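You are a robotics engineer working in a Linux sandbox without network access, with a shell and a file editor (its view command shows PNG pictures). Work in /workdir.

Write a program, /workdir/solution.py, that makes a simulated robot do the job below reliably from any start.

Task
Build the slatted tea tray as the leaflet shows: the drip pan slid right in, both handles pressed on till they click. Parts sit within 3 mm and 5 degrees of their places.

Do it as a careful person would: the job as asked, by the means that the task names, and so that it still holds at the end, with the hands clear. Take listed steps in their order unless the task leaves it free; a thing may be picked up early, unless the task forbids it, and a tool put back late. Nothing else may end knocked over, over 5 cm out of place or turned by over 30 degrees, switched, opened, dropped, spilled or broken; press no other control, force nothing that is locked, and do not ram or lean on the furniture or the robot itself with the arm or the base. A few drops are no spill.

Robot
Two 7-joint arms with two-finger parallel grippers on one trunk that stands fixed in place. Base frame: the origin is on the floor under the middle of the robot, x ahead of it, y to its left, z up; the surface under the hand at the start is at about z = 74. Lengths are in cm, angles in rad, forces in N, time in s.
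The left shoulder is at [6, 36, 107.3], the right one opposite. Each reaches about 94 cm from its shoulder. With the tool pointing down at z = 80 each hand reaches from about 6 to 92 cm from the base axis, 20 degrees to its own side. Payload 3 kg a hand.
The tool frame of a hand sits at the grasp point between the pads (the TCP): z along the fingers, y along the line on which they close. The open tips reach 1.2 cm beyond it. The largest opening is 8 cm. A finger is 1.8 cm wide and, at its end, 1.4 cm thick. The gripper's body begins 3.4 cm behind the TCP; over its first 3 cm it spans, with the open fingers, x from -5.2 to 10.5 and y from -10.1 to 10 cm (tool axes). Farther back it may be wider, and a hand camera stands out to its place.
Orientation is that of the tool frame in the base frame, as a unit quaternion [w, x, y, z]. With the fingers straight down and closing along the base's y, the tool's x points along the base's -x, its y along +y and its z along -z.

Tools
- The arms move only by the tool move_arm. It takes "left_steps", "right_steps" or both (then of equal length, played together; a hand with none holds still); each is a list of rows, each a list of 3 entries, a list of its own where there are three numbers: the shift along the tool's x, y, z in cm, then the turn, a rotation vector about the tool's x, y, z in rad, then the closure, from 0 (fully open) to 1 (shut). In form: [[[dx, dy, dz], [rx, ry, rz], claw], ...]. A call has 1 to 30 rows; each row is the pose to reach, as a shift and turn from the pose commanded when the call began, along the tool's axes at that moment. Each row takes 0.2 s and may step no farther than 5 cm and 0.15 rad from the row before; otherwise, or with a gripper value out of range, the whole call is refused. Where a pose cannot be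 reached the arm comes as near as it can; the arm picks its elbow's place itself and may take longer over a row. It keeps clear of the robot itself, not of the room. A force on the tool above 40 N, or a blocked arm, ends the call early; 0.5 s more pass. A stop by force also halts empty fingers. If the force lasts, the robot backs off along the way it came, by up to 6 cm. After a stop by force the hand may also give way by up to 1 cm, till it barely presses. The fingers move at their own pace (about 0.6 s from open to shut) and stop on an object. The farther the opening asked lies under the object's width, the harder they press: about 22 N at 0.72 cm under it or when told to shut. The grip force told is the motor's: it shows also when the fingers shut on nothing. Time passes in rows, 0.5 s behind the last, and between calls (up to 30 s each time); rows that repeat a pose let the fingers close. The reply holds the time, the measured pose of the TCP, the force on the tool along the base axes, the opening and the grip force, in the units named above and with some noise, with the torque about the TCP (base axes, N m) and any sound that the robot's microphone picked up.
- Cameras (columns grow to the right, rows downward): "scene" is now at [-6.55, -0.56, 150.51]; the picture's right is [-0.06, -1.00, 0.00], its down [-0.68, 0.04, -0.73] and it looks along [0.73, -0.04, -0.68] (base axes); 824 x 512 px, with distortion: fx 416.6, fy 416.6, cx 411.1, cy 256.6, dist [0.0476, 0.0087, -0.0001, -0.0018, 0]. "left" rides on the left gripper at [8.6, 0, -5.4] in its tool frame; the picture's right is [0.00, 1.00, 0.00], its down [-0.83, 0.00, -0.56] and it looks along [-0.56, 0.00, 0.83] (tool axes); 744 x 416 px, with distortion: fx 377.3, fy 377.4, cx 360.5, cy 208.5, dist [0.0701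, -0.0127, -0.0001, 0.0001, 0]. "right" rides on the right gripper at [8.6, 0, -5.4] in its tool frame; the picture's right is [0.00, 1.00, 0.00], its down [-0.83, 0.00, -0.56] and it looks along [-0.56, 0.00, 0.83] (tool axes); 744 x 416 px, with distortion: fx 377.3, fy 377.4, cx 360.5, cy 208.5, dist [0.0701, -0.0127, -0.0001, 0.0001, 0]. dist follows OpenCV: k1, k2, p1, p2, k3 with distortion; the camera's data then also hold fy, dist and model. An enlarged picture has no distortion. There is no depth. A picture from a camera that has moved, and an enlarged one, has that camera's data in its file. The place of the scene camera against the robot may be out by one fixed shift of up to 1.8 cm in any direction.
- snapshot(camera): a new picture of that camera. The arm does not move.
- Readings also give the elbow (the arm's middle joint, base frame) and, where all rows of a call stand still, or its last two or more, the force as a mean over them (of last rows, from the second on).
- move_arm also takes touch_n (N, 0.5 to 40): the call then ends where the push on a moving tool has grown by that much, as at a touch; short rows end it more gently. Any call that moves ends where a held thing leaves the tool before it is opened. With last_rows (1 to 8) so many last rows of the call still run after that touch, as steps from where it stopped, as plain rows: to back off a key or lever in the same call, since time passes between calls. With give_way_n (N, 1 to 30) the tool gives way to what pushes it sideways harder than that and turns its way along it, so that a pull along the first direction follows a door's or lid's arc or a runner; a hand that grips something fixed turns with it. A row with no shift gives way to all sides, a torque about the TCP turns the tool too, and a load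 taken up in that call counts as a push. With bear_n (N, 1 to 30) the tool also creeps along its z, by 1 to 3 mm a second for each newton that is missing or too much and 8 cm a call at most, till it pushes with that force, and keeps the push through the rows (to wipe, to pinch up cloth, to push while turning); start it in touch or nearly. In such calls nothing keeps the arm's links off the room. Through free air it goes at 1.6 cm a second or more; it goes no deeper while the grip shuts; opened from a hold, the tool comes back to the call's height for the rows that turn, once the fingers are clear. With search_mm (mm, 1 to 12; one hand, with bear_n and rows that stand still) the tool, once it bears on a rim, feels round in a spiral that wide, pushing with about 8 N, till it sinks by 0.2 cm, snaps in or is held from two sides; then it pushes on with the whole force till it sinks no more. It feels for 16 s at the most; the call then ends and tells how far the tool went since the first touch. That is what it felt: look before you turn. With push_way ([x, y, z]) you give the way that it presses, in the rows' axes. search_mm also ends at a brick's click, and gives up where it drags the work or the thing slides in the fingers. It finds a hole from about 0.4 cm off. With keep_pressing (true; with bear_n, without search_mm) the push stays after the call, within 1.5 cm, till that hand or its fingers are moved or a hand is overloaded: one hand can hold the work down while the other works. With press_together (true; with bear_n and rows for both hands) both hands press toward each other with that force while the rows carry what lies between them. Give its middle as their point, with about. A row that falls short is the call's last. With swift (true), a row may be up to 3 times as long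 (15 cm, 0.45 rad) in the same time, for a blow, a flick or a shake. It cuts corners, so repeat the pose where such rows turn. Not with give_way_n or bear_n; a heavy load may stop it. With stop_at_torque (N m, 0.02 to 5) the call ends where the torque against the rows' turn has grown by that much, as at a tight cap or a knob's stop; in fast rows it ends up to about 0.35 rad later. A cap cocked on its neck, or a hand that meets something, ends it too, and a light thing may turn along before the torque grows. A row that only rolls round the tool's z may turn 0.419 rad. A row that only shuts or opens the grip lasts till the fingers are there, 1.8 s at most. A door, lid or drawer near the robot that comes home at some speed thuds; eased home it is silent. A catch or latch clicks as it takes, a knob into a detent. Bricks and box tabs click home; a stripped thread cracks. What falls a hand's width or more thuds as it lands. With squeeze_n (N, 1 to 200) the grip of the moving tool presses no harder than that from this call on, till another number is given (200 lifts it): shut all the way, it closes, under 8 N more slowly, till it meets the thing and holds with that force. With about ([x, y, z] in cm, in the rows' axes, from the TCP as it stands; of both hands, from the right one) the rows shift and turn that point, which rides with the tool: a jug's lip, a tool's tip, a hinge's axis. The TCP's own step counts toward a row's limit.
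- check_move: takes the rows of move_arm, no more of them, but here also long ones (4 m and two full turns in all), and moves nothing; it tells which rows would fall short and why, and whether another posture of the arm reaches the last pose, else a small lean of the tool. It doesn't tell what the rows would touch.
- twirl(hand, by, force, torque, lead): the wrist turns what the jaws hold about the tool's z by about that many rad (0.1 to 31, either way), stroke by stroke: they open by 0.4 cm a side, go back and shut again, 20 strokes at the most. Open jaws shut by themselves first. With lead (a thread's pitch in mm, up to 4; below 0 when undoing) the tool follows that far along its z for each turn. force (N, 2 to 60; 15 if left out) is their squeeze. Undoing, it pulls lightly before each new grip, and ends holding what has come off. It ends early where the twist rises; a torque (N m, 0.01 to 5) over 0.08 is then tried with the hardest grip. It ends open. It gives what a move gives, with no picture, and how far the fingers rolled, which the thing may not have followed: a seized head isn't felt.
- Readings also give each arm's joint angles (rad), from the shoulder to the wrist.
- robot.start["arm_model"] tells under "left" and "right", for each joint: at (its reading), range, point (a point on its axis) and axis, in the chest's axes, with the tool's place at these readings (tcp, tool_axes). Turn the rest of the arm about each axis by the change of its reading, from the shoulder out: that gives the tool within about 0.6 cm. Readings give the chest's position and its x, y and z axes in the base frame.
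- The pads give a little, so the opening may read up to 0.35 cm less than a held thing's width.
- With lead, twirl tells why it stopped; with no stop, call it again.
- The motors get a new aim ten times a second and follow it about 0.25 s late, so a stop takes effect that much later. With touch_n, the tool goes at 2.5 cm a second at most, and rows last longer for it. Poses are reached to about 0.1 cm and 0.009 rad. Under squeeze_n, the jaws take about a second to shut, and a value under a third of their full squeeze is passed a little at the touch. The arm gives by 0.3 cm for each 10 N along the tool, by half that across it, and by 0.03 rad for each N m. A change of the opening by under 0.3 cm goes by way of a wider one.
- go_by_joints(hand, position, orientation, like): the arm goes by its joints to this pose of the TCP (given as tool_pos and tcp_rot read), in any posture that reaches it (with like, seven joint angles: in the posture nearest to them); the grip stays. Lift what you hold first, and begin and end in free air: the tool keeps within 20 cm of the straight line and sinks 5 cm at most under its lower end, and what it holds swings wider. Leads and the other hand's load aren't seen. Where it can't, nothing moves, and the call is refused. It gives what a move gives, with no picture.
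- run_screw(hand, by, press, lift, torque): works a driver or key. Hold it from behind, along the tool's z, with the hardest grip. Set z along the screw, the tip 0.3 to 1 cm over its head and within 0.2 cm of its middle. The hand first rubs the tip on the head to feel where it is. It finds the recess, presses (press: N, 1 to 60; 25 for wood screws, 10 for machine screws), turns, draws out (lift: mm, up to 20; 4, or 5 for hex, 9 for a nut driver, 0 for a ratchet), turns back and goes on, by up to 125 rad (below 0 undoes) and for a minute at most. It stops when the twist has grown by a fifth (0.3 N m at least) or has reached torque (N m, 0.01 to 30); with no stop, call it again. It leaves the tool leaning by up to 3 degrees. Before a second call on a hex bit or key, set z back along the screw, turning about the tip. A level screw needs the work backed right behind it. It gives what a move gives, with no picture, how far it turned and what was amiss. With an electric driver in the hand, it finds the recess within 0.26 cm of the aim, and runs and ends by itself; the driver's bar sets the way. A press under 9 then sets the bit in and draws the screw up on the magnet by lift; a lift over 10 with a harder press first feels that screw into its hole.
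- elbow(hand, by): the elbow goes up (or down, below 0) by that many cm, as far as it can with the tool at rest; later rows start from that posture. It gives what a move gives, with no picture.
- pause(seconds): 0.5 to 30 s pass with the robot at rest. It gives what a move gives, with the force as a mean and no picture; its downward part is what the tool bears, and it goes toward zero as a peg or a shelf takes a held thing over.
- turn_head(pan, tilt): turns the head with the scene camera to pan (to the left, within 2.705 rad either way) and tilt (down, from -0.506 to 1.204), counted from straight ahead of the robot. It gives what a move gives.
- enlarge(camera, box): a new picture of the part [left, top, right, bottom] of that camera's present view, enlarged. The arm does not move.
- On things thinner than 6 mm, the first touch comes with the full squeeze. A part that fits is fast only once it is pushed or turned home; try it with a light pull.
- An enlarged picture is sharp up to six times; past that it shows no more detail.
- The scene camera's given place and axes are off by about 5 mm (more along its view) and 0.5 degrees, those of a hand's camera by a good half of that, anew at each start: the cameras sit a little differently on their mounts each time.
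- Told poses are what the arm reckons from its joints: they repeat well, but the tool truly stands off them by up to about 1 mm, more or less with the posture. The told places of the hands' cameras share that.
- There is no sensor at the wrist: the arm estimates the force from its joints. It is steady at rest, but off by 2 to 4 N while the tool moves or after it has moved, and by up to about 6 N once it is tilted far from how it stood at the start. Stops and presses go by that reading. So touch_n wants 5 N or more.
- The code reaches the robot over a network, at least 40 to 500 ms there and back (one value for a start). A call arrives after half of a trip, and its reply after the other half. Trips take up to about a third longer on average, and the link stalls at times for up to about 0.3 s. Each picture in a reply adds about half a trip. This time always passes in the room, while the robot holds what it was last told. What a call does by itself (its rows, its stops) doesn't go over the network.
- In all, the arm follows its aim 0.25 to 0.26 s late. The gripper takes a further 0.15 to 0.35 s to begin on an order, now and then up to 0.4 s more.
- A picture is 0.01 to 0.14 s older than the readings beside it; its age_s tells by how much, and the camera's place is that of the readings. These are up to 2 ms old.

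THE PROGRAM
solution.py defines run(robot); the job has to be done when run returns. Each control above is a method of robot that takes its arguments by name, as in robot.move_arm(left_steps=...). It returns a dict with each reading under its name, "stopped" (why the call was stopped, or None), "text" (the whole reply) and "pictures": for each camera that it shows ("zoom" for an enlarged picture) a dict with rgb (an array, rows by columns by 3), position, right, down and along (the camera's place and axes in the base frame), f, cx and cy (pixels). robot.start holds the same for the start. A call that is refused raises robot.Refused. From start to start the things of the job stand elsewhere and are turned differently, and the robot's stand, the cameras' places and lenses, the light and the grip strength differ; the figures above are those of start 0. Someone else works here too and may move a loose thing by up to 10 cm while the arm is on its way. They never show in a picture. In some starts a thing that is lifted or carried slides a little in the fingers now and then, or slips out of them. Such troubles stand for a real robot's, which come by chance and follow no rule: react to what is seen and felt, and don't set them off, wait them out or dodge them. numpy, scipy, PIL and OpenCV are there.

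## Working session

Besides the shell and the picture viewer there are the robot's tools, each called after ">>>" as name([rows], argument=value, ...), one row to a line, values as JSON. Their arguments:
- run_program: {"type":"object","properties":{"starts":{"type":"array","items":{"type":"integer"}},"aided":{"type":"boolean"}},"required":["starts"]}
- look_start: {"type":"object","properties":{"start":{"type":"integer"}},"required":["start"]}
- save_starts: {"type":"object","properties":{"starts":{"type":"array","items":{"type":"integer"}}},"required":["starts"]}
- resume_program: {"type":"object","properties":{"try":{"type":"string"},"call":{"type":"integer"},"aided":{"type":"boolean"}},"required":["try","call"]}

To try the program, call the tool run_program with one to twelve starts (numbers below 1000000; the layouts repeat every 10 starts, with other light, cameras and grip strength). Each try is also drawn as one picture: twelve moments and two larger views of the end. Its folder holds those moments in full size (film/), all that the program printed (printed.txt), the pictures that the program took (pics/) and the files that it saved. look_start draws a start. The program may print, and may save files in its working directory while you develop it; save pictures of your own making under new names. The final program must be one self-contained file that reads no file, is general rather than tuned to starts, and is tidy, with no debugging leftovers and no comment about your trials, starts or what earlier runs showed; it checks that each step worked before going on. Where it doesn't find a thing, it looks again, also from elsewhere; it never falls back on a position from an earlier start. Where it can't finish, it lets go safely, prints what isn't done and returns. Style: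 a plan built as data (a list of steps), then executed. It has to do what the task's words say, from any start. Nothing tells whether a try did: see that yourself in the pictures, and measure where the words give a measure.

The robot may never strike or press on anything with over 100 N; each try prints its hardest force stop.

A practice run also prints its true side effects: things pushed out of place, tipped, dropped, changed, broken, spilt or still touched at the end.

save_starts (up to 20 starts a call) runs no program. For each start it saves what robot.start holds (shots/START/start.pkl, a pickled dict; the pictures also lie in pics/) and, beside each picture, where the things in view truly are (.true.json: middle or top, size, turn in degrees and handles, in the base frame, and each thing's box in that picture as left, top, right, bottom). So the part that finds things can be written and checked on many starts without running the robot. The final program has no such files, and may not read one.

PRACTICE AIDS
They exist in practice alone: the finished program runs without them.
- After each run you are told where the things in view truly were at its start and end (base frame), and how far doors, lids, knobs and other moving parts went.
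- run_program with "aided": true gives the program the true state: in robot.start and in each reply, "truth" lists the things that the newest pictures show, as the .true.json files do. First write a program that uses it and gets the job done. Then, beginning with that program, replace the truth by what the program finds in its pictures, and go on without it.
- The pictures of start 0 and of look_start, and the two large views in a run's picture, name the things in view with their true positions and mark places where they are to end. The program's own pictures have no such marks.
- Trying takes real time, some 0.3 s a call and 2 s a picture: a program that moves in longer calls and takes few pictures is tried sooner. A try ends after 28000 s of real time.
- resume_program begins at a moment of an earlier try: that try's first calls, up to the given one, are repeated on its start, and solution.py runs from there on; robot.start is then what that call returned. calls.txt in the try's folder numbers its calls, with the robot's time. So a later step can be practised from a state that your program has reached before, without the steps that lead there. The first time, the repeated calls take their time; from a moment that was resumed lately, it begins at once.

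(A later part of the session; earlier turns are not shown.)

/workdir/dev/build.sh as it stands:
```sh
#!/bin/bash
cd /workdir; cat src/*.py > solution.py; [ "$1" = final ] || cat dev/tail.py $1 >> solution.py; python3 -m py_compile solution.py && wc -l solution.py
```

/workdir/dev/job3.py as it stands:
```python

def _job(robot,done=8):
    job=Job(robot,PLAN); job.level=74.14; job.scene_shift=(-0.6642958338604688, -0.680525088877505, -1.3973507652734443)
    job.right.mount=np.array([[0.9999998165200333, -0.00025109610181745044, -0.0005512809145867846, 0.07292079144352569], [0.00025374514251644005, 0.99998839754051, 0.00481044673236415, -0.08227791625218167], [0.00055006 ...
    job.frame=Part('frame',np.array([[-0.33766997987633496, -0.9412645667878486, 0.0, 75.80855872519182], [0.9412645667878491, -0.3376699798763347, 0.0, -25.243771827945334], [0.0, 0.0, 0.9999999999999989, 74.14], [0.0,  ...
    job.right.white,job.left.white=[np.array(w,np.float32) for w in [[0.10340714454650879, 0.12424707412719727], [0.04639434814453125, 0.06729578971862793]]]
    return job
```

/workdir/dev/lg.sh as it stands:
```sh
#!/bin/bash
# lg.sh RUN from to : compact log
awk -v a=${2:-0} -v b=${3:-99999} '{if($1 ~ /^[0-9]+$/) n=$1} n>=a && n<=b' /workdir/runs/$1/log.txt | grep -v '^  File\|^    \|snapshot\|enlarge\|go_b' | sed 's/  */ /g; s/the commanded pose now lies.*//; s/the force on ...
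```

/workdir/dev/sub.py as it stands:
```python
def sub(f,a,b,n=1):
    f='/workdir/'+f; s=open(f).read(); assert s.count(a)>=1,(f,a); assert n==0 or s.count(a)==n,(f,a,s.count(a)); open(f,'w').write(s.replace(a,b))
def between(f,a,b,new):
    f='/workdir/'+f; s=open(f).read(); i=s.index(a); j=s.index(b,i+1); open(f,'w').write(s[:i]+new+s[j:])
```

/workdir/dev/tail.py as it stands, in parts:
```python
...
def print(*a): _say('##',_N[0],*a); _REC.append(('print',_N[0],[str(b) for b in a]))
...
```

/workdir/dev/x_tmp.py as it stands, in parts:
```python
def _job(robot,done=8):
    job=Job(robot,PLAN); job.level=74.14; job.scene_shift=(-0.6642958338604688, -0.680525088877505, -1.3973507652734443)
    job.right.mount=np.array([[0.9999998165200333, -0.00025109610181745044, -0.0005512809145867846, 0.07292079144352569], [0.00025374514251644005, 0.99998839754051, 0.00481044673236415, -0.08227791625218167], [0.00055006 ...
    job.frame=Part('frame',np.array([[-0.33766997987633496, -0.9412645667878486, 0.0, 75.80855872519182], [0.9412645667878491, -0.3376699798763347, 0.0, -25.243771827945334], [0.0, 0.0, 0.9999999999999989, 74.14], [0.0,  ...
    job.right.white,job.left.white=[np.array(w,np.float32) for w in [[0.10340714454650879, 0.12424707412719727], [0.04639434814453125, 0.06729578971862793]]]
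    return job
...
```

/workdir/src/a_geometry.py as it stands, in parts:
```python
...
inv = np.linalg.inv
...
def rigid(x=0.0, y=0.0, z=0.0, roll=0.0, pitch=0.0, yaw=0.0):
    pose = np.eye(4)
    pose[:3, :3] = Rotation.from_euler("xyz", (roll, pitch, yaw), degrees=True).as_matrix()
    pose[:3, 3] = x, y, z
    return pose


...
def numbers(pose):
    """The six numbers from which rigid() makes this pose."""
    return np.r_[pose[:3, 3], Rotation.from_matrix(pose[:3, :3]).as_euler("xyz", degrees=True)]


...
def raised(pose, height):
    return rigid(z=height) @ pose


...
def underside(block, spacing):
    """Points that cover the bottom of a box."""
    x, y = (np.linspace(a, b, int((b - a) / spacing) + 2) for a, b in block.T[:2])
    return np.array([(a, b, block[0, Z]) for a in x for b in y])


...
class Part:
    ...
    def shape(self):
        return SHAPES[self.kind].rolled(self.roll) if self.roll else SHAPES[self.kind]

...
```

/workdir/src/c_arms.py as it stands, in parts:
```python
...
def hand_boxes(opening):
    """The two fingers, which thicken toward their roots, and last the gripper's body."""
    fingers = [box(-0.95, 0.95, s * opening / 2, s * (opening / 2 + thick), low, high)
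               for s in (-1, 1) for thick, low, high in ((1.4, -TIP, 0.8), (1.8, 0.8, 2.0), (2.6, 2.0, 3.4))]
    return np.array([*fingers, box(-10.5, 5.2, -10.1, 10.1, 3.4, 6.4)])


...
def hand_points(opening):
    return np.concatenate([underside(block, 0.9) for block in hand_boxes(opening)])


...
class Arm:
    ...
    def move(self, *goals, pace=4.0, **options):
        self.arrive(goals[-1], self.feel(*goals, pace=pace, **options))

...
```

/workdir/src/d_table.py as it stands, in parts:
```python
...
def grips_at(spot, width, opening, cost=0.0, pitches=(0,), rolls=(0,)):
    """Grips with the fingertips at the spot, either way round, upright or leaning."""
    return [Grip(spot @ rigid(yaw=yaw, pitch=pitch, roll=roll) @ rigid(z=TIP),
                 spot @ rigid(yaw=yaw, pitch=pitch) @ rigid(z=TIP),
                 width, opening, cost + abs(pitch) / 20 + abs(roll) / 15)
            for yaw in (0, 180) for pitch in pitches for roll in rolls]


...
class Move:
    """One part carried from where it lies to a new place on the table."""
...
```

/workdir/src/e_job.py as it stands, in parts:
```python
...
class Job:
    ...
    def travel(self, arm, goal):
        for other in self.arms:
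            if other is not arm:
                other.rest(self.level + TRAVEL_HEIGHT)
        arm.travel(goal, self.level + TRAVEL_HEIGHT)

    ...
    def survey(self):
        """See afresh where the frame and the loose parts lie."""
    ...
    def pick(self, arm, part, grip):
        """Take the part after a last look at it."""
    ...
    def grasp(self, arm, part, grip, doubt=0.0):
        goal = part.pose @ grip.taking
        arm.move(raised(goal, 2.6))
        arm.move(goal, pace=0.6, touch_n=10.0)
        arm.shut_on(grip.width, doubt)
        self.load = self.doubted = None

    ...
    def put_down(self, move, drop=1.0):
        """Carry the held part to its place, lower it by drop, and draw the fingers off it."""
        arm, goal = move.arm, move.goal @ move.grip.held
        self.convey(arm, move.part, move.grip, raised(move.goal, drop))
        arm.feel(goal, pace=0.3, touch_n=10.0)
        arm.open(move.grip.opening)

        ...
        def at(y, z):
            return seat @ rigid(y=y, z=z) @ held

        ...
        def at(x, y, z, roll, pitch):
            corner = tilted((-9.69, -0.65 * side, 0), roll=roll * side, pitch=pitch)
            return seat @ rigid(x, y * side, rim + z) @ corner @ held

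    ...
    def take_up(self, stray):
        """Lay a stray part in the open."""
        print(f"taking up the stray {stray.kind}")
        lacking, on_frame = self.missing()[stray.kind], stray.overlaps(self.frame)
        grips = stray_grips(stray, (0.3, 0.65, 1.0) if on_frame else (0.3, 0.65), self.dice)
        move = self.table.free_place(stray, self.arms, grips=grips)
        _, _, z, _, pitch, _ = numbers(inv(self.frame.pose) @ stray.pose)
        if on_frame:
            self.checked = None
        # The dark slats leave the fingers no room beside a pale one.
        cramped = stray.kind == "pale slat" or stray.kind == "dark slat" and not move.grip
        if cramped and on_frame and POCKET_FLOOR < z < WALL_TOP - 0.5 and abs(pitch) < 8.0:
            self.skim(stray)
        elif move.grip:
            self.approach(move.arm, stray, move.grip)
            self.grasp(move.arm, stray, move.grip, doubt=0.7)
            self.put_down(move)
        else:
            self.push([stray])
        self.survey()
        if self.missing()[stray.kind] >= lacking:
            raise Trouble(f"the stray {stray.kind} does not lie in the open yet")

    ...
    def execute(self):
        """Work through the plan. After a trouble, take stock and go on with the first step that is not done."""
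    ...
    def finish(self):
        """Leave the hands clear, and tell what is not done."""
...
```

```bash
cd /workdir; dev/lg.sh 037_start3 16 72 190
```

```text
 survey real 42 cpu 7 frame [ 75.8 -25.13 109.89] handle90[67,-3,22]
## 17 rolling the handle back
19 r move 19 [ 67.92 -3.92 83.45 -0.06 -19.81 111.7 ] w 8.0 F [-1.0, 0.1, 0.0] t 1969.3 
 fit 20 ('handle', 90) [67.32 -2.9 74.14 0. 0. 21.44] [0.76 0.72 0.58] 267
 sides {90: 1.48, 'handle': 0.49, 180: 0.95}
21 r move 2 [ 67.75 -4.09 78.36 -0.05 -19.8 111.6 ] w 8.0 F [-1.1, 0.3, 1.0] t 1971.2 
22 r move 5 {'touch_n': 10.0} [ 67.79 -3.99 76.65 -0.11 -18.77 111.16] w 8.0 F [-2.1, 0.2, 0.5] t 1973.1 stopped in row 5 (right hand): TOUCH; 
## 22 right handle: the right hand did not get there (stopped in row 5 (right hand): TOUCH; 
23 r move 1 [ 67.78 -3.92 76.77 -0.04 -19.54 111.34] w 8.0 F [-2.1, 2.7, 3.3] t 1973.9 
24 r move 5 [ 68.27 -5.28 80.31 0.1 -20.16 111.34] w 8.0 F [-1.5, 0.9, -0.3] t 1975.5 
25 r move 20 [ 65.17 -25.27 95.74 0.92 0.34 -0.11] w 8.0 F [-1.3, 0.4, -1.0] t 1980.2 
 survey real 69 cpu 9 frame [ 75.8 -25.14 109.86]
29 r move 2 [ 71.2 -23.37 93.14 0.16 0.33 14.25] w 8.0 F [0.3, -0.2, -0.3] t 1987.4 
 fit 30 frame [ 75.78 -25.11 74.14 0. 0. 109.94] [0.95 0.8 0.78] 545
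 fit 30 handle [ 72.39 -15.88 79.42 0. 0.16 -160.29] [ 0.18 -0. 0. ] 248
## 30 moving: right handle [ 0.04 0.01 0.08 0. 0.16 -0.23] 0.18
31 r move 8 [ 60.45 1.25 94.29 -0.27 -0.24 -45.9 ] w 8.0 F [0.2, -0.4, 1.1] t 1990.5 
33 r move 11 [59.46 -5.9 94.31 0.05 -0.25 29.55] w 8.0 F [-1.0, 1.3, 0.7] t 1993.5 
35 r move 11 [ 66.06 -8.78 94.29 0. 0. 104.54] w 8.0 F [-1.5, 0.1, 0.2] t 1996.6 
37 r move 10 [ 70.62 -3.05 94.33 0.12 -0.23 179.31] w 8.0 F [-1.7, 0.7, 2.2] t 1999.6 
## 38 moving: stray [64.6 -3. 78.14] (90, array([67.34, -2.85, 74.09, 0. , -0.66, 21.89])) 0.8378449969166993
 fit 32 ('handle', 90) [67.34 -2.85 74.09 0. -0.66 21.89] [0.78 0.97 0.84] 347
 fit 34 ('handle', 90) [67.34 -2.85 74.09 0. -0.66 21.89] [0.93 0.86 0.75] 293
 fit 36 ('handle', 90) [67.34 -2.85 74.09 0. -0.66 21.89] [0.97 0.91 0.81] 298
 fit 38 ('handle', 90) [67.34 -2.85 74.09 0. -0.66 21.89] [0.73 0.95 0.74] 313
## 38 taking up the stray handle
39 r move 24 [67.68 -3.58 83.13 0.21 -0.74 21.9 ] w 3.59 F [-1.2, 0.1, 0.0] t 2008.5 
40 r move 2 [67.62 -3.64 78.18 0.18 -0.85 22.01] w 3.59 F [-1.6, -0.2, 1.9] t 2009.5 
41 r move 5 {'touch_n': 10.0} [67.62 -3.56 75.57 0.18 -0.85 22.01] w 3.59 F [-1.4, -1.0, 0.2] t 2011.2 
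42 r move 1 [67.65 -3.58 75.6 -0.11 -0.56 22.01] w 1.33 F [-0.7, 0.0, 1.8] t 2012.6 
43 r move 7 [67.27 4.29 76.65 0.21 -0.14 15.17] w 1.33 F [-0.6, 0.5, 0.3] t 2014.7 
44 r move 4 {'touch_n': 10.0} [67.19 4.18 75.64 -0.21 0.14 14.59] w 1.33 F [-0.2, 1.1, 1.0] t 2016.1 
45 r move 1 [67.19 4.29 75.64 -0.21 0.14 14.59] w 3.63 F [-0.3, 0.5, 1.3] t 2017.2 
46 r move 11 [ 64.94 -25.04 96. 0.11 -0.11 -0. ] w 3.63 F [-2.3, 0.3, 0.4] t 2020.5 
 survey real 117 cpu 14 frame [ 75.8 -25.15 109.85] handle[66,4,14]
50 r move 9 [65.87 4.37 84.57 -0.21 0.14 14.14] w 2.65 F [-2.0, -0.6, 1.6] t 2028.4 
 fit 51 ('handle', 90) [66.99 5.1 74.14 0. 0. 14.32] [0.63 0.85 0.69] 298
 sides {'handle': 1.26, 90: 1.48, 180: 0.91}
## 51 right handle: the handle lies on another face than it seemed to
52 r move 1 [65.84 4.32 84.57 -0.11 0.01 14.01] w 3.43 F [-1.8, 0.6, 0.8] t 2030.6 
53 r move 4 [65.85 4.31 88.46 -0.11 0.01 14.01] w 3.43 F [-1.5, 0.6, 1.4] t 2032.0 
54 r move 8 [ 64.98 -25.06 96. 0.46 -0.12 0.34] w 3.43 F [-3.1, 0.5, 0.7] t 2034.2 
 survey real 132 cpu 17 frame [ 75.8 -25.15 109.85] handle90[67,5,14]
## 56 rolling the handle back
58 r move 18 [ 67.29 3.98 83.35 0.09 -20.05 104.43] w 7.96 F [-1.4, 2.0, 0.7] t 2044.5 
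 fit 59 ('handle', 90) [66.9 5.11 74.14 0. 0. 14.59] [0.81 0.71 0.7 ] 267
 sides {90: 1.53, 'handle': 0.41, 180: 0.95}
60 r move 2 [ 67.25 3.94 78.41 0.11 -20.04 104.33] w 7.96 F [-0.8, 0.3, 0.0] t 2046.6 
61 r move 5 {'touch_n': 10.0} [ 67.2 3.97 75.86 0.11 -20.04 104.33] w 7.96 F [-1.0, -1.0, 1.4] t 2048.3 
62 r move 1 [ 67.19 3.96 75.84 0.11 -20.04 104.33] w 7.53 F [-0.4, -1.2, 1.2] t 2050.0 
63 r move 19 [ 60.24 -3.6 80.18 -0.27 60.04 119.85] w 7.53 F [0.7, 0.4, 2.0] t 2054.5 
64 r move 10 {'touch_n': 10.0} [ 60.27 -3.63 77.15 -0.28 59.85 119.9 ] w 7.53 F [1.9, -0.6, 1.9] t 2057.1 
65 r move 1 [ 60.27 -3.63 77.16 -0.28 59.85 119.9 ] w 8.0 F [1.7, -0.9, 1.6] t 2058.1 
66 r move 7 [ 58.54 -0.64 78.43 -0.28 59.85 119.9 ] w 8.0 F [1.4, 0.7, 0.9] t 2060.2 
67 r move 26 [ 63.99 -21.03 96.02 0.01 9.77 19.06] w 8.0 F [-1.7, -0.2, 0.7] t 2066.0 
68 r move 4 [ 64.97 -24.96 96.09 -0.23 0. 0.11] w 8.0 F [-1.7, -1.1, -0.2] t 2067.4 
69 r move 1 [ 64.98 -24.99 96.1 -0.23 0. 0.23] w 8.0 F [-1.7, -0.7, -0.8] t 2068.2 
 survey real 166 cpu 19 frame [ 75.79 -25.14 109.85] handle[60,-4,28]
```

```bash
cd /workdir; python3 - <<'E'
import sys; sys.path.insert(0,'dev')
from sub import *
sub('src/c_arms.py','''    return np.concatenate([underside(block, 0.9) for block in hand_boxes(opening)])
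''','''    """Points under the hand, and up the two sides of its body that overhang when it leans."""
    blocks = hand_boxes(opening)
    sides = itertools.product(blocks[-1, :, X], np.linspace(*blocks[-1, :, Y], 15), (4.9, 6.4, 7.9))
    return np.concatenate([*(underside(block, 0.9) for block in blocks), list(sides)])
''')
sub('src/e_job.py','''            self.grasp(move.arm, stray, move.grip, doubt=0.7)
            self.put_down(move)
''','''            self.grasp(move.arm, stray, move.grip, doubt=0.7)
            self.put_down(move)
            self.tipped += [stray.at(move.goal)] * (stray.roll > 0)
''')
E
(cat dev/job3.py; cat <<'E'
def _run(robot):
    job=_job(robot,10); job.link.snaps=1; arm=job.right
    part=Part('handle',rigid(66.9,5.11,74.14,yaw=14.6),90); job.tipped=[part]; job.survey()
    g=grips_at(rigid(0,-0.8,0.55,yaw=-90),7.6,8.0,pitches=(-20,))[0]
    after=Part('handle',None,180)
    goal=rigid(66,-3,74.14,yaw=200)@rigid(z=0.25,roll=-10)@after.shape.upright@inv(part.shape.upright)
    goal=raised(goal,1.5)
    job.pick(arm,job.table.loose[0],g); job.put_down(Move(job.table.loose[0],goal,arm,g),2.0)
    arm.move(arm.aim@rigid(z=4),pace=.6); arm.travel(arm.ready,96.); print('FLIPPED')
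    try: job.execute()
    finally: job.finish()
E
) > dev/x_tmp.py; dev/build.sh dev/x_tmp.py; sed -n '1044,1050p' runs/037_start3/calls.txt | cut -c1-150; wc -l runs/037_start3/calls.txt; head -3 runs/037_start3/calls.txt | cut -c1-200
```

```text
1956 solution.py
1044 2030.6 s move_arm
1045 2032.0 s move_arm
1046 2034.2 s move_arm
1047 2036.3 s go_by_joints
1048 2036.4 s enlarge
1049 2040.1 s go_by_joints
1050 2044.5 s move_arm
1083 runs/037_start3/calls.txt
1 1.3 s move_arm
2 3.0 s move_arm
3 3.8 s move_arm
```

>>> resume_program(try="037_start3", call=1046)

```text
start 3: the program ran to its end; ended at 2147 s after 58 calls; force stops 0; side effects: none; picture: runs/038_start3/film.png
truly, at the start (base frame, cm): tea tray frame middle [81.0, -14.0, 77.1], turned -81.0 degrees; drip pan middle [82.8, -40.6, 75.3], turned -93.0 degrees; notched bearer middle [60.6, -24.2, 74.9], turned 116.0 degrees; notched bearer middle [68.9, -24.0, 74.9], turned 91.0 degrees; dark slat middle [84.3, 1.1, 74.8], turned -95.0 degrees; pale slat middle [60.2, 1.6, 74.8], turned -47.0 degrees; dark slat middle [82.4, 9.2, 74.8], turned 67.0 degrees; pale slat middle [64.4, 9.9, 74.8], turned -96.0 degrees; dark slat middle [80.3, 20.5, 74.8], turned -153.0 degrees; pale slat middle [63.4, 17.7, 74.8], turned -127.0 degrees; tray handle middle [64.8, -6.4, 75.5], turned -93.0 degrees; tray handle middle [60.5, -12.4, 75.5], turned -83.0 degrees; needle case middle [58.0, 40.5, 72.9], turned -85.0 degrees; wax tin middle [66.0, 41.5, 73.0], turned -90.0 degrees
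truly, at the end (base frame, cm): tea tray frame middle [75.8, -25.2, 77.1], turned 110.0 degrees; drip pan middle [78.0, -24.5, 75.8], turned 110.0 degrees; notched bearer middle [79.8, -23.8, 77.5], turned 110.0 degrees; notched bearer middle [71.9, -26.6, 77.5], turned 110.0 degrees; dark slat middle [74.4, -21.2, 78.5], turned -70.0 degrees; pale slat middle [77.4, -29.1, 78.5], turned -70.0 degrees; dark slat middle [76.4, -26.4, 78.5], turned 110.0 degrees; pale slat middle [75.4, -23.8, 78.5], turned -70.0 degrees; dark slat middle [78.3, -31.8, 78.5], turned -70.0 degrees; pale slat middle [73.4, -18.7, 78.5], turned -70.0 degrees; tray handle middle [72.5, -15.9, 80.8], turned 110.0 degrees; tray handle middle [79.2, -34.4, 80.8], turned -70.0 degrees
19 FLIPPED
23 rolling the handle back
58 The tray is built.
```

```bash
cd /workdir; dev/lg.sh 038_start3 0 42 170
```

```text
1 r move 1 [ 65.05 -24.97 96. -0.34 -0. -0.23] w 7.96 F [-1.8, -0.1, 0.1] t 2035.6 
4 r turn 0 {'pan': -0.13, 'tilt': 0.72} [ 49.99 -37.01 121.95 -0.11 -0.23 0. ] w 7.96 F [-1.0, -2.1, -0.8] t 2039.6 
 survey real 134 cpu 3 frame [ 75.79 -25.14 109.9 ] handle90[67,5,15]
8 r move 14 [ 67.04 4.75 83.31 -0.12 -20.01 -75.3 ] w 7.96 F [-1.3, -0.3, 0.3] t 2047.7 
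 fit 9 ('handle', 90) [66.97 5.12 74.14 0. 0. 14.3 ] [0.71 0.94 0.78] 329
 sides {90: 1.65, 'handle': 0.69, 180: 0.69}
10 r move 2 [ 67.03 4.7 78.4 -0.06 -20.02 -75.64] w 7.96 F [-1.6, -1.1, 0.6] t 2049.9 
11 r move 5 {'touch_n': 10.0} [ 67.08 4.73 75.87 -0.06 -20.02 -75.64] w 7.96 F [-1.0, 1.6, 0.7] t 2051.6 
12 r move 1 [ 67.08 4.74 75.85 -0.04 -19.86 -75.64] w 7.49 F [-1.3, 1.8, 0.9] t 2053.3 
13 r move 26 [67.12 0.86 77.71 0.24 22.8 23.36] w 7.49 F [-0.6, 0.0, 0.9] t 2059.2 
14 r move 22 [ 65.71 -2.33 79.13 -0.34 60.15 109.56] w 7.49 F [1.2, -1.5, 0.2] t 2064.2 
15 r move 7 {'touch_n': 10.0} [ 65.63 -2.25 77.17 -0.52 60.28 109.38] w 7.49 F [0.8, 0.0, 1.3] t 2066.3 
16 r move 1 [ 65.76 -2.25 77.19 0.03 60.09 110.06] w 8.0 F [1.0, -0.4, -0.1] t 2067.3 
17 r move 7 [ 64.53 1.01 79.12 0.19 60.15 110.16] w 8.0 F [0.8, -0.4, 1.3] t 2069.3 
18 r move 26 [ 64.96 -22.68 96.01 -0.14 5.19 9.52] w 8.0 F [-1.3, 1.4, -0.6] t 2075.2 
19 r move 2 [ 64.98 -24.99 95.9 -0. 0.11 -0.34] w 8.0 F [-0.9, 0.7, 0.0] t 2076.2 
## 19 FLIPPED
20 r move 1 [ 64.96 -25.01 95.92 -0. 0.11 -0.23] w 8.0 F [-0.6, 0.6, 0.9] t 2077.0 
21 r move 5 [ 65.05 -25.04 100. -0. 0.11 -0.11] w 8.0 F [-1.2, 0.7, 0.3] t 2078.7 
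 survey real 191 cpu 6 frame [ 75.8 -25.14 109.87] handle90[65,-1,18]
## 23 rolling the handle back
25 r move 19 [ 65.67 -1.7 83.38 0. -19.95 107.84] w 8.0 F [-1.2, 0.4, 1.2] t 2089.2 
 fit 26 ('handle', 90) [65.07 -0.73 74.14 0. 0. 18.24] [0.8 0.73 0.64] 267
 sides {90: 1.52, 'handle': 0.38, 180: 0.95}
27 r move 2 [ 65.52 -1.92 78.44 -0.06 -19.94 108.18] w 8.0 F [0.0, 1.3, 0.8] t 2091.1 
28 r move 5 {'touch_n': 10.0} [ 65.41 -1.88 75.75 -0.06 -19.94 108.18] w 8.0 F [-1.5, 0.1, 1.0] t 2092.7 
29 r move 1 [ 65.42 -1.88 75.77 -0.06 -19.94 108.18] w 7.53 F [-1.6, 0.3, 0.4] t 2094.5 
30 r move 19 [ 60.26 -3.6 80.26 -0.01 59.93 120.17] w 7.53 F [0.4, -1.1, 0.9] t 2098.9 
31 r move 11 {'touch_n': 10.0} [ 60.23 -3.58 77.16 -0.01 59.93 120.17] w 7.53 F [1.0, -0.4, -0.1] t 2101.8 
32 r move 1 [ 60.23 -3.57 77.17 -0.01 59.93 120.17] w 8.0 F [1.4, -0.7, -0.2] t 2103.0 
33 r move 7 [ 58.44 -0.57 78.43 -0.01 59.93 120.17] w 8.0 F [1.2, -0.5, 1.2] t 2105.1 
34 r move 26 [ 63.98 -21.06 96.03 0.08 9.52 18.95] w 8.0 F [-1.4, 0.6, -0.3] t 2110.9 
35 r move 4 [ 64.98 -24.97 96.07 -0.23 -0. -0.34] w 8.0 F [-1.9, -0.3, 1.9] t 2112.3 
36 r move 1 [ 64.99 -24.99 95.94 -0.34 0.11 -0.11] w 8.0 F [-1.9, -0.3, 1.9] t 2113.2 
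 survey real 237 cpu 7 frame [ 75.79 -25.13 109.87] handle[60,-4,29]
40 r move 7 [60.4 -3.76 84.58 0.22 -0.06 29.43] w 2.57 F [-2.3, -0.9, 1.1] t 2121.2 
 fit 41 handle [60.28 -3.9 74.14 0. 0. 29.72] [0.88 0.78 0.55] 204
 sides {'handle': 1.66, 90: 0.89, 180: 1.21}
42 r move 2 [60.29 -3.95 79.66 0.06 0.22 29.8 ] w 2.57 F [-0.6, 0.1, 0.7] t 2122.9 
```

```bash
cd /workdir; (cat dev/job3.py; cat <<'E'
def _run(robot):
    job=_job(robot,10); job.link.snaps=1; arm=job.right
    part=Part('handle',rigid(66.9,5.11,74.14,yaw=14.6),90); job.tipped=[part]; job.survey()
    g=grips_at(rigid(0,-0.6,0.8,yaw=90),7.6,8.0,pitches=(45,))[0]
    after=Part('handle',None,180)
    goal=rigid(66,3,74.14,yaw=20)@rigid(z=0.33,roll=-19)@after.shape.upright@inv(part.shape.upright)
    print(numbers(goal@g.held))
    job.pick(arm,job.table.loose[0],g); job.put_down(Move(job.table.loose[0],goal,arm,g),2.0)
    arm.move(arm.aim@rigid(z=4),pace=.6); arm.travel(arm.ready,96.); print('FLIPPED')
    try: job.execute()
    finally: job.finish()
E
) > dev/x_tmp.py; dev/build.sh dev/x_tmp.py
```

```text
1956 solution.py
```

>>> resume_program(try="037_start3", call=1046)

```text
start 3: the program ran to its end; ended at 2052 s after 11 calls; force stops 0; side effects: none; picture: runs/039_start3/film.png
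truly, at the start (base frame, cm): tea tray frame middle [81.0, -14.0, 77.1], turned -81.0 degrees; drip pan middle [82.8, -40.6, 75.3], turned -93.0 degrees; notched bearer middle [60.6, -24.2, 74.9], turned 116.0 degrees; notched bearer middle [68.9, -24.0, 74.9], turned 91.0 degrees; dark slat middle [84.3, 1.1, 74.8], turned -95.0 degrees; pale slat middle [60.2, 1.6, 74.8], turned -47.0 degrees; dark slat middle [82.4, 9.2, 74.8], turned 67.0 degrees; pale slat middle [64.4, 9.9, 74.8], turned -96.0 degrees; dark slat middle [80.3, 20.5, 74.8], turned -153.0 degrees; pale slat middle [63.4, 17.7, 74.8], turned -127.0 degrees; tray handle middle [64.8, -6.4, 75.5], turned -93.0 degrees; tray handle middle [60.5, -12.4, 75.5], turned -83.0 degrees; needle case middle [58.0, 40.5, 72.9], turned -85.0 degrees; wax tin middle [66.0, 41.5, 73.0], turned -90.0 degrees
truly, at the end (base frame, cm): tea tray frame middle [75.8, -25.2, 77.1], turned 110.0 degrees; drip pan middle [78.0, -24.5, 75.8], turned 110.0 degrees; notched bearer middle [79.8, -23.8, 77.5], turned 110.0 degrees; notched bearer middle [71.9, -26.7, 77.5], turned 110.0 degrees; dark slat middle [74.4, -21.2, 78.5], turned -70.0 degrees; pale slat middle [77.4, -29.1, 78.5], turned -70.0 degrees; dark slat middle [76.4, -26.5, 78.5], turned 110.0 degrees; pale slat middle [75.4, -23.9, 78.5], turned -70.0 degrees; dark slat middle [78.3, -31.8, 78.5], turned -70.0 degrees; pale slat middle [73.4, -18.7, 78.5], turned -70.0 degrees; tray handle middle [66.8, 4.8, 74.8], turned 105.0 degrees; tray handle middle [79.2, -34.5, 80.8], turned -70.0 degrees; needle case middle [58.0, 40.5, 72.9], turned -85.0 degrees; wax tin middle [66.0, 41.5, 73.0], turned -90.0 degrees; reel middle [75.0, 42.0, 73.2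], turned -90.0 degrees; tray leaflet middle [103.9, -15.0, 87.3], turned -90.0 degrees
EXC Trouble("the right hand did not get there (stopped in row 5 (right hand): the force on the tool changed by as much as was asked; the commanded pose now lies on the row's line, as far along as the tool got)") at call 11
6 [ 66.11   2.69  76.43   0.   -26.   110.  ]
```

```bash
cd /workdir; dev/lg.sh 039_start3 5 12 170 | head -12
```

```text
 survey real 10 cpu 1 frame [ 75.79 -25.14 109.88] handle90[67,5,15]
## 6 [ 66.11 2.69 76.43 0. -26. 110. ]
8 r move 21 [ 66.4 5.14 83.33 -0.01 44.76 104.5 ] w 7.96 F [0.4, -1.5, 1.1] t 2048.1 
 fit 9 ('handle', 90) [66.91 5.15 74.14 0. 0. 14.38] [0.95 0.96 0.82] 292
 sides {90: 1.91, 'handle': 1.3, 180: 1.54}
10 r move 2 [ 66.15 4.95 78.42 -0.03 45.2 104.51] w 7.96 F [-0.9, -0.7, 0.9] t 2050.0 
11 r move 5 {'touch_n': 10.0} [ 65.99 4.75 76.65 -0.41 45.13 104.25] w 7.96 F [0.1, 0.5, 2.3] t 2051.9 stopped in row 5 (right hand): TOUCH; 
Traceback (most recent call last):
<run_path>.Trouble: the right hand did not get there (stopped in row 5 (right hand): TOUCH; 
```

```bash
cd /workdir; sed -i 's/job.link.snaps=1; arm=job.right/job.link.snaps=1; arm=job.left/' dev/x_tmp.py; dev/build.sh dev/x_tmp.py; grep -c "left.mount" dev/job3.py
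```

```text
1956 solution.py
1
```

>>> resume_program(try="037_start3", call=1046)

```text
start 3: the program ran to its end; ended at 2245 s after 105 calls; force stops 0; side effects: none; picture: runs/040_start3/film.png
truly, at the start (base frame, cm): tea tray frame middle [81.0, -14.0, 77.1], turned -81.0 degrees; drip pan middle [82.8, -40.6, 75.3], turned -93.0 degrees; notched bearer middle [60.6, -24.2, 74.9], turned 116.0 degrees; notched bearer middle [68.9, -24.0, 74.9], turned 91.0 degrees; dark slat middle [84.3, 1.1, 74.8], turned -95.0 degrees; pale slat middle [60.2, 1.6, 74.8], turned -47.0 degrees; dark slat middle [82.4, 9.2, 74.8], turned 67.0 degrees; pale slat middle [64.4, 9.9, 74.8], turned -96.0 degrees; dark slat middle [80.3, 20.5, 74.8], turned -153.0 degrees; pale slat middle [63.4, 17.7, 74.8], turned -127.0 degrees; tray handle middle [64.8, -6.4, 75.5], turned -93.0 degrees; tray handle middle [60.5, -12.4, 75.5], turned -83.0 degrees; needle case middle [58.0, 40.5, 72.9], turned -85.0 degrees; wax tin middle [66.0, 41.5, 73.0], turned -90.0 degrees
truly, at the end (base frame, cm): tea tray frame middle [75.8, -25.2, 77.1], turned 110.0 degrees; drip pan middle [78.0, -24.5, 75.8], turned 110.0 degrees; notched bearer middle [79.8, -23.8, 77.5], turned 110.0 degrees; notched bearer middle [71.9, -26.6, 77.5], turned 110.0 degrees; dark slat middle [74.4, -21.2, 78.5], turned -70.0 degrees; pale slat middle [77.3, -29.1, 78.5], turned -70.0 degrees; dark slat middle [76.4, -26.5, 78.5], turned 110.0 degrees; pale slat middle [75.4, -23.8, 78.5], turned -70.0 degrees; dark slat middle [78.3, -31.8, 78.5], turned -70.0 degrees; pale slat middle [73.4, -18.7, 78.5], turned -70.0 degrees; tray handle middle [72.4, -15.9, 80.8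], turned -70.0 degrees; tray handle middle [79.2, -34.4, 80.8], turned -70.0 degrees
truly, parts that move: kit box inner wall turns from 90 (shut) to 0 (open) degrees: -0 at the start, -0 to -0 on the way, -0 at the end
6 [ 66.11   2.69  76.43   0.   -26.   110.  ]
20 FLIPPED
30 right handle: the fingers shut to 0.00 cm on what should be 1.4 cm wide
46 taking up the stray handle
56 rolling the handle back
70 rolling the handle back
105 The tray is built.
```

```bash
cd /workdir; dev/lg.sh 040_start3 20 47 150 | grep -E "survey|sides|fit|##" | head -20; dev/build.sh; python3 dev/t_survey.py 2>&1 | tail -12 | cut -c1-200
```

```text
## 20 FLIPPED
 survey real 82 cpu 3 frame [ 75.79 -25.14 109.86] handle[66,3,18]
 fit 27 handle [ 65.38 2.96 74.14 0. 0. -160.5 ] [0.7 0.82 0.75] 266
 sides {'handle': 1.52, 90: 1.17, 180: 1.64}
## 30 right handle: the fingers shut to 0.00 cm on what should be 1.4 cm wide
 survey real 105 cpu 6 frame [ 75.8 -25.14 109.86]
 fit 38 frame [ 75.79 -25.1 74.14 0. 0. 109.96] [0.95 0.78 0.79] 556
 fit 38 handle [ 72.5 -15.86 79.42 0. 0.86 -159.47] [ 0.2 -0. 0. ] 256
## 38 moving: right handle [-0.07 0.04 0.08 0. 0.86 0.57] 0.2
## 46 moving: stray [63.4 3. 78.14] (180, array([65.98, 3.11, 74.12, 0. , 1.83, 19.87])) 0.7579024661882593
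 fit 40 ('handle', 180) [65.98 3.11 74.12 0. 1.83 19.87] [0.55 0.95 0.75] 339
 fit 42 ('handle', 180) [65.98 3.11 74.12 0. 1.83 19.87] [0.62 0.97 0.87] 331
 fit 44 ('handle', 180) [65.98 3.11 74.12 0. 1.83 19.87] [0.49 0.69 0.65] 351
 fit 46 ('handle', 180) [65.98 3.11 74.12 0. 1.83 19.87] [0.51 0.85 0.32] 335
## 46 taking up the stray handle
1938 solution.py
0 frame [ 0.65  2.46 -0.24] 0.42 0.91 [ 0.16  0.63 -2.34] 11 [0.27 0.79] [0.91 0.91 0.91 0.94 0.93 0.92 0.91 0.9  0.88 0.95 0.92] [np.float64(0.91)] 1.1 3.1
1 frame [ 0.24  0.71 -0.47] 0.91 0.91 [-0.41  0.37 -0.2 ] 11 [0.2  0.65] [0.96 0.92 0.91 0.96 0.94 0.92 0.87 0.85 0.8  0.93 0.88] [np.float64(0.96)] 1.0 3.0
2 frame [-0.32  1.88 -0.86] 0.84 0.77 [-0.23  0.42 -1.39] 11 [0.31 0.8 ] [0.96 0.92 0.87 0.93 0.91 0.89 0.87 0.86 0.79 0.97 0.88] [np.float64(0.96)] 1.0 3.3
3 frame [ 0.07  2.54 -0.13] 0.62 0.91 [-0.68 -0.82 -1.63] 11 [0.38 1.02] [0.9  0.92 0.89 0.95 0.9  0.82 0.81 0.75 0.75 0.96 0.86] [np.float64(0.92)] 0.8 3.2
4 frame [ 0.38 -2.05  0.45] 0.65 0.93 [-0.54 -0.24 -1.36] 11 [0.33 0.83] [0.96 0.92 0.91 0.96 0.94 0.94 0.9  0.84 0.84 0.96 0.92] [np.float64(0.96)] 1.1 3.5
5 frame [  -2.17    1.08 -179.36] 0.49 0.95 [-0.03  0.43 -2.17] 11 [0.43 0.91] [0.98 0.91 0.88 0.95 0.95 0.94 0.94 0.94 0.92 0.97 0.96] [np.float64(0.98)] 1.2 3.4
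6 frame [0.04 0.16 0.57] 0.87 0.91 [ 0.66 -0.11 -0.74] 11 [0.64 0.84] [0.96 0.91 0.9  0.92 0.9  0.9  0.88 0.86 0.85 0.94 0.87] [np.float64(0.96)] 0.8 3.1
7 frame [-0.27  1.33 -0.69] 0.89 0.9 [-0.66 -0.34 -0.59] 11 [0.28 0.64] [0.91 0.91 0.92 0.94 0.91 0.89 0.85 0.85 0.75 0.97 0.9 ] [np.float64(0.92)] 1.2 3.7
8 frame [0.62 0.44 0.51] 0.91 0.91 [-0.17  0.6  -0.22] 11 [0.45 1.25] [0.91 0.88 0.93 0.87 0.91 0.89 0.89 0.84 0.84 0.95 0.9 ] [np.float64(0.87)] 1.3 3.7
9 frame [-0.55 -1.03 -0.55] 0.88 0.91 [-0.13  0.27 -0.85] 11 [0.39 0.71] [0.91 0.87 0.93 0.9  0.83 0.88 0.86 0.84 0.81 0.95 0.95] [np.float64(0.83)] 1.2 3.2
```

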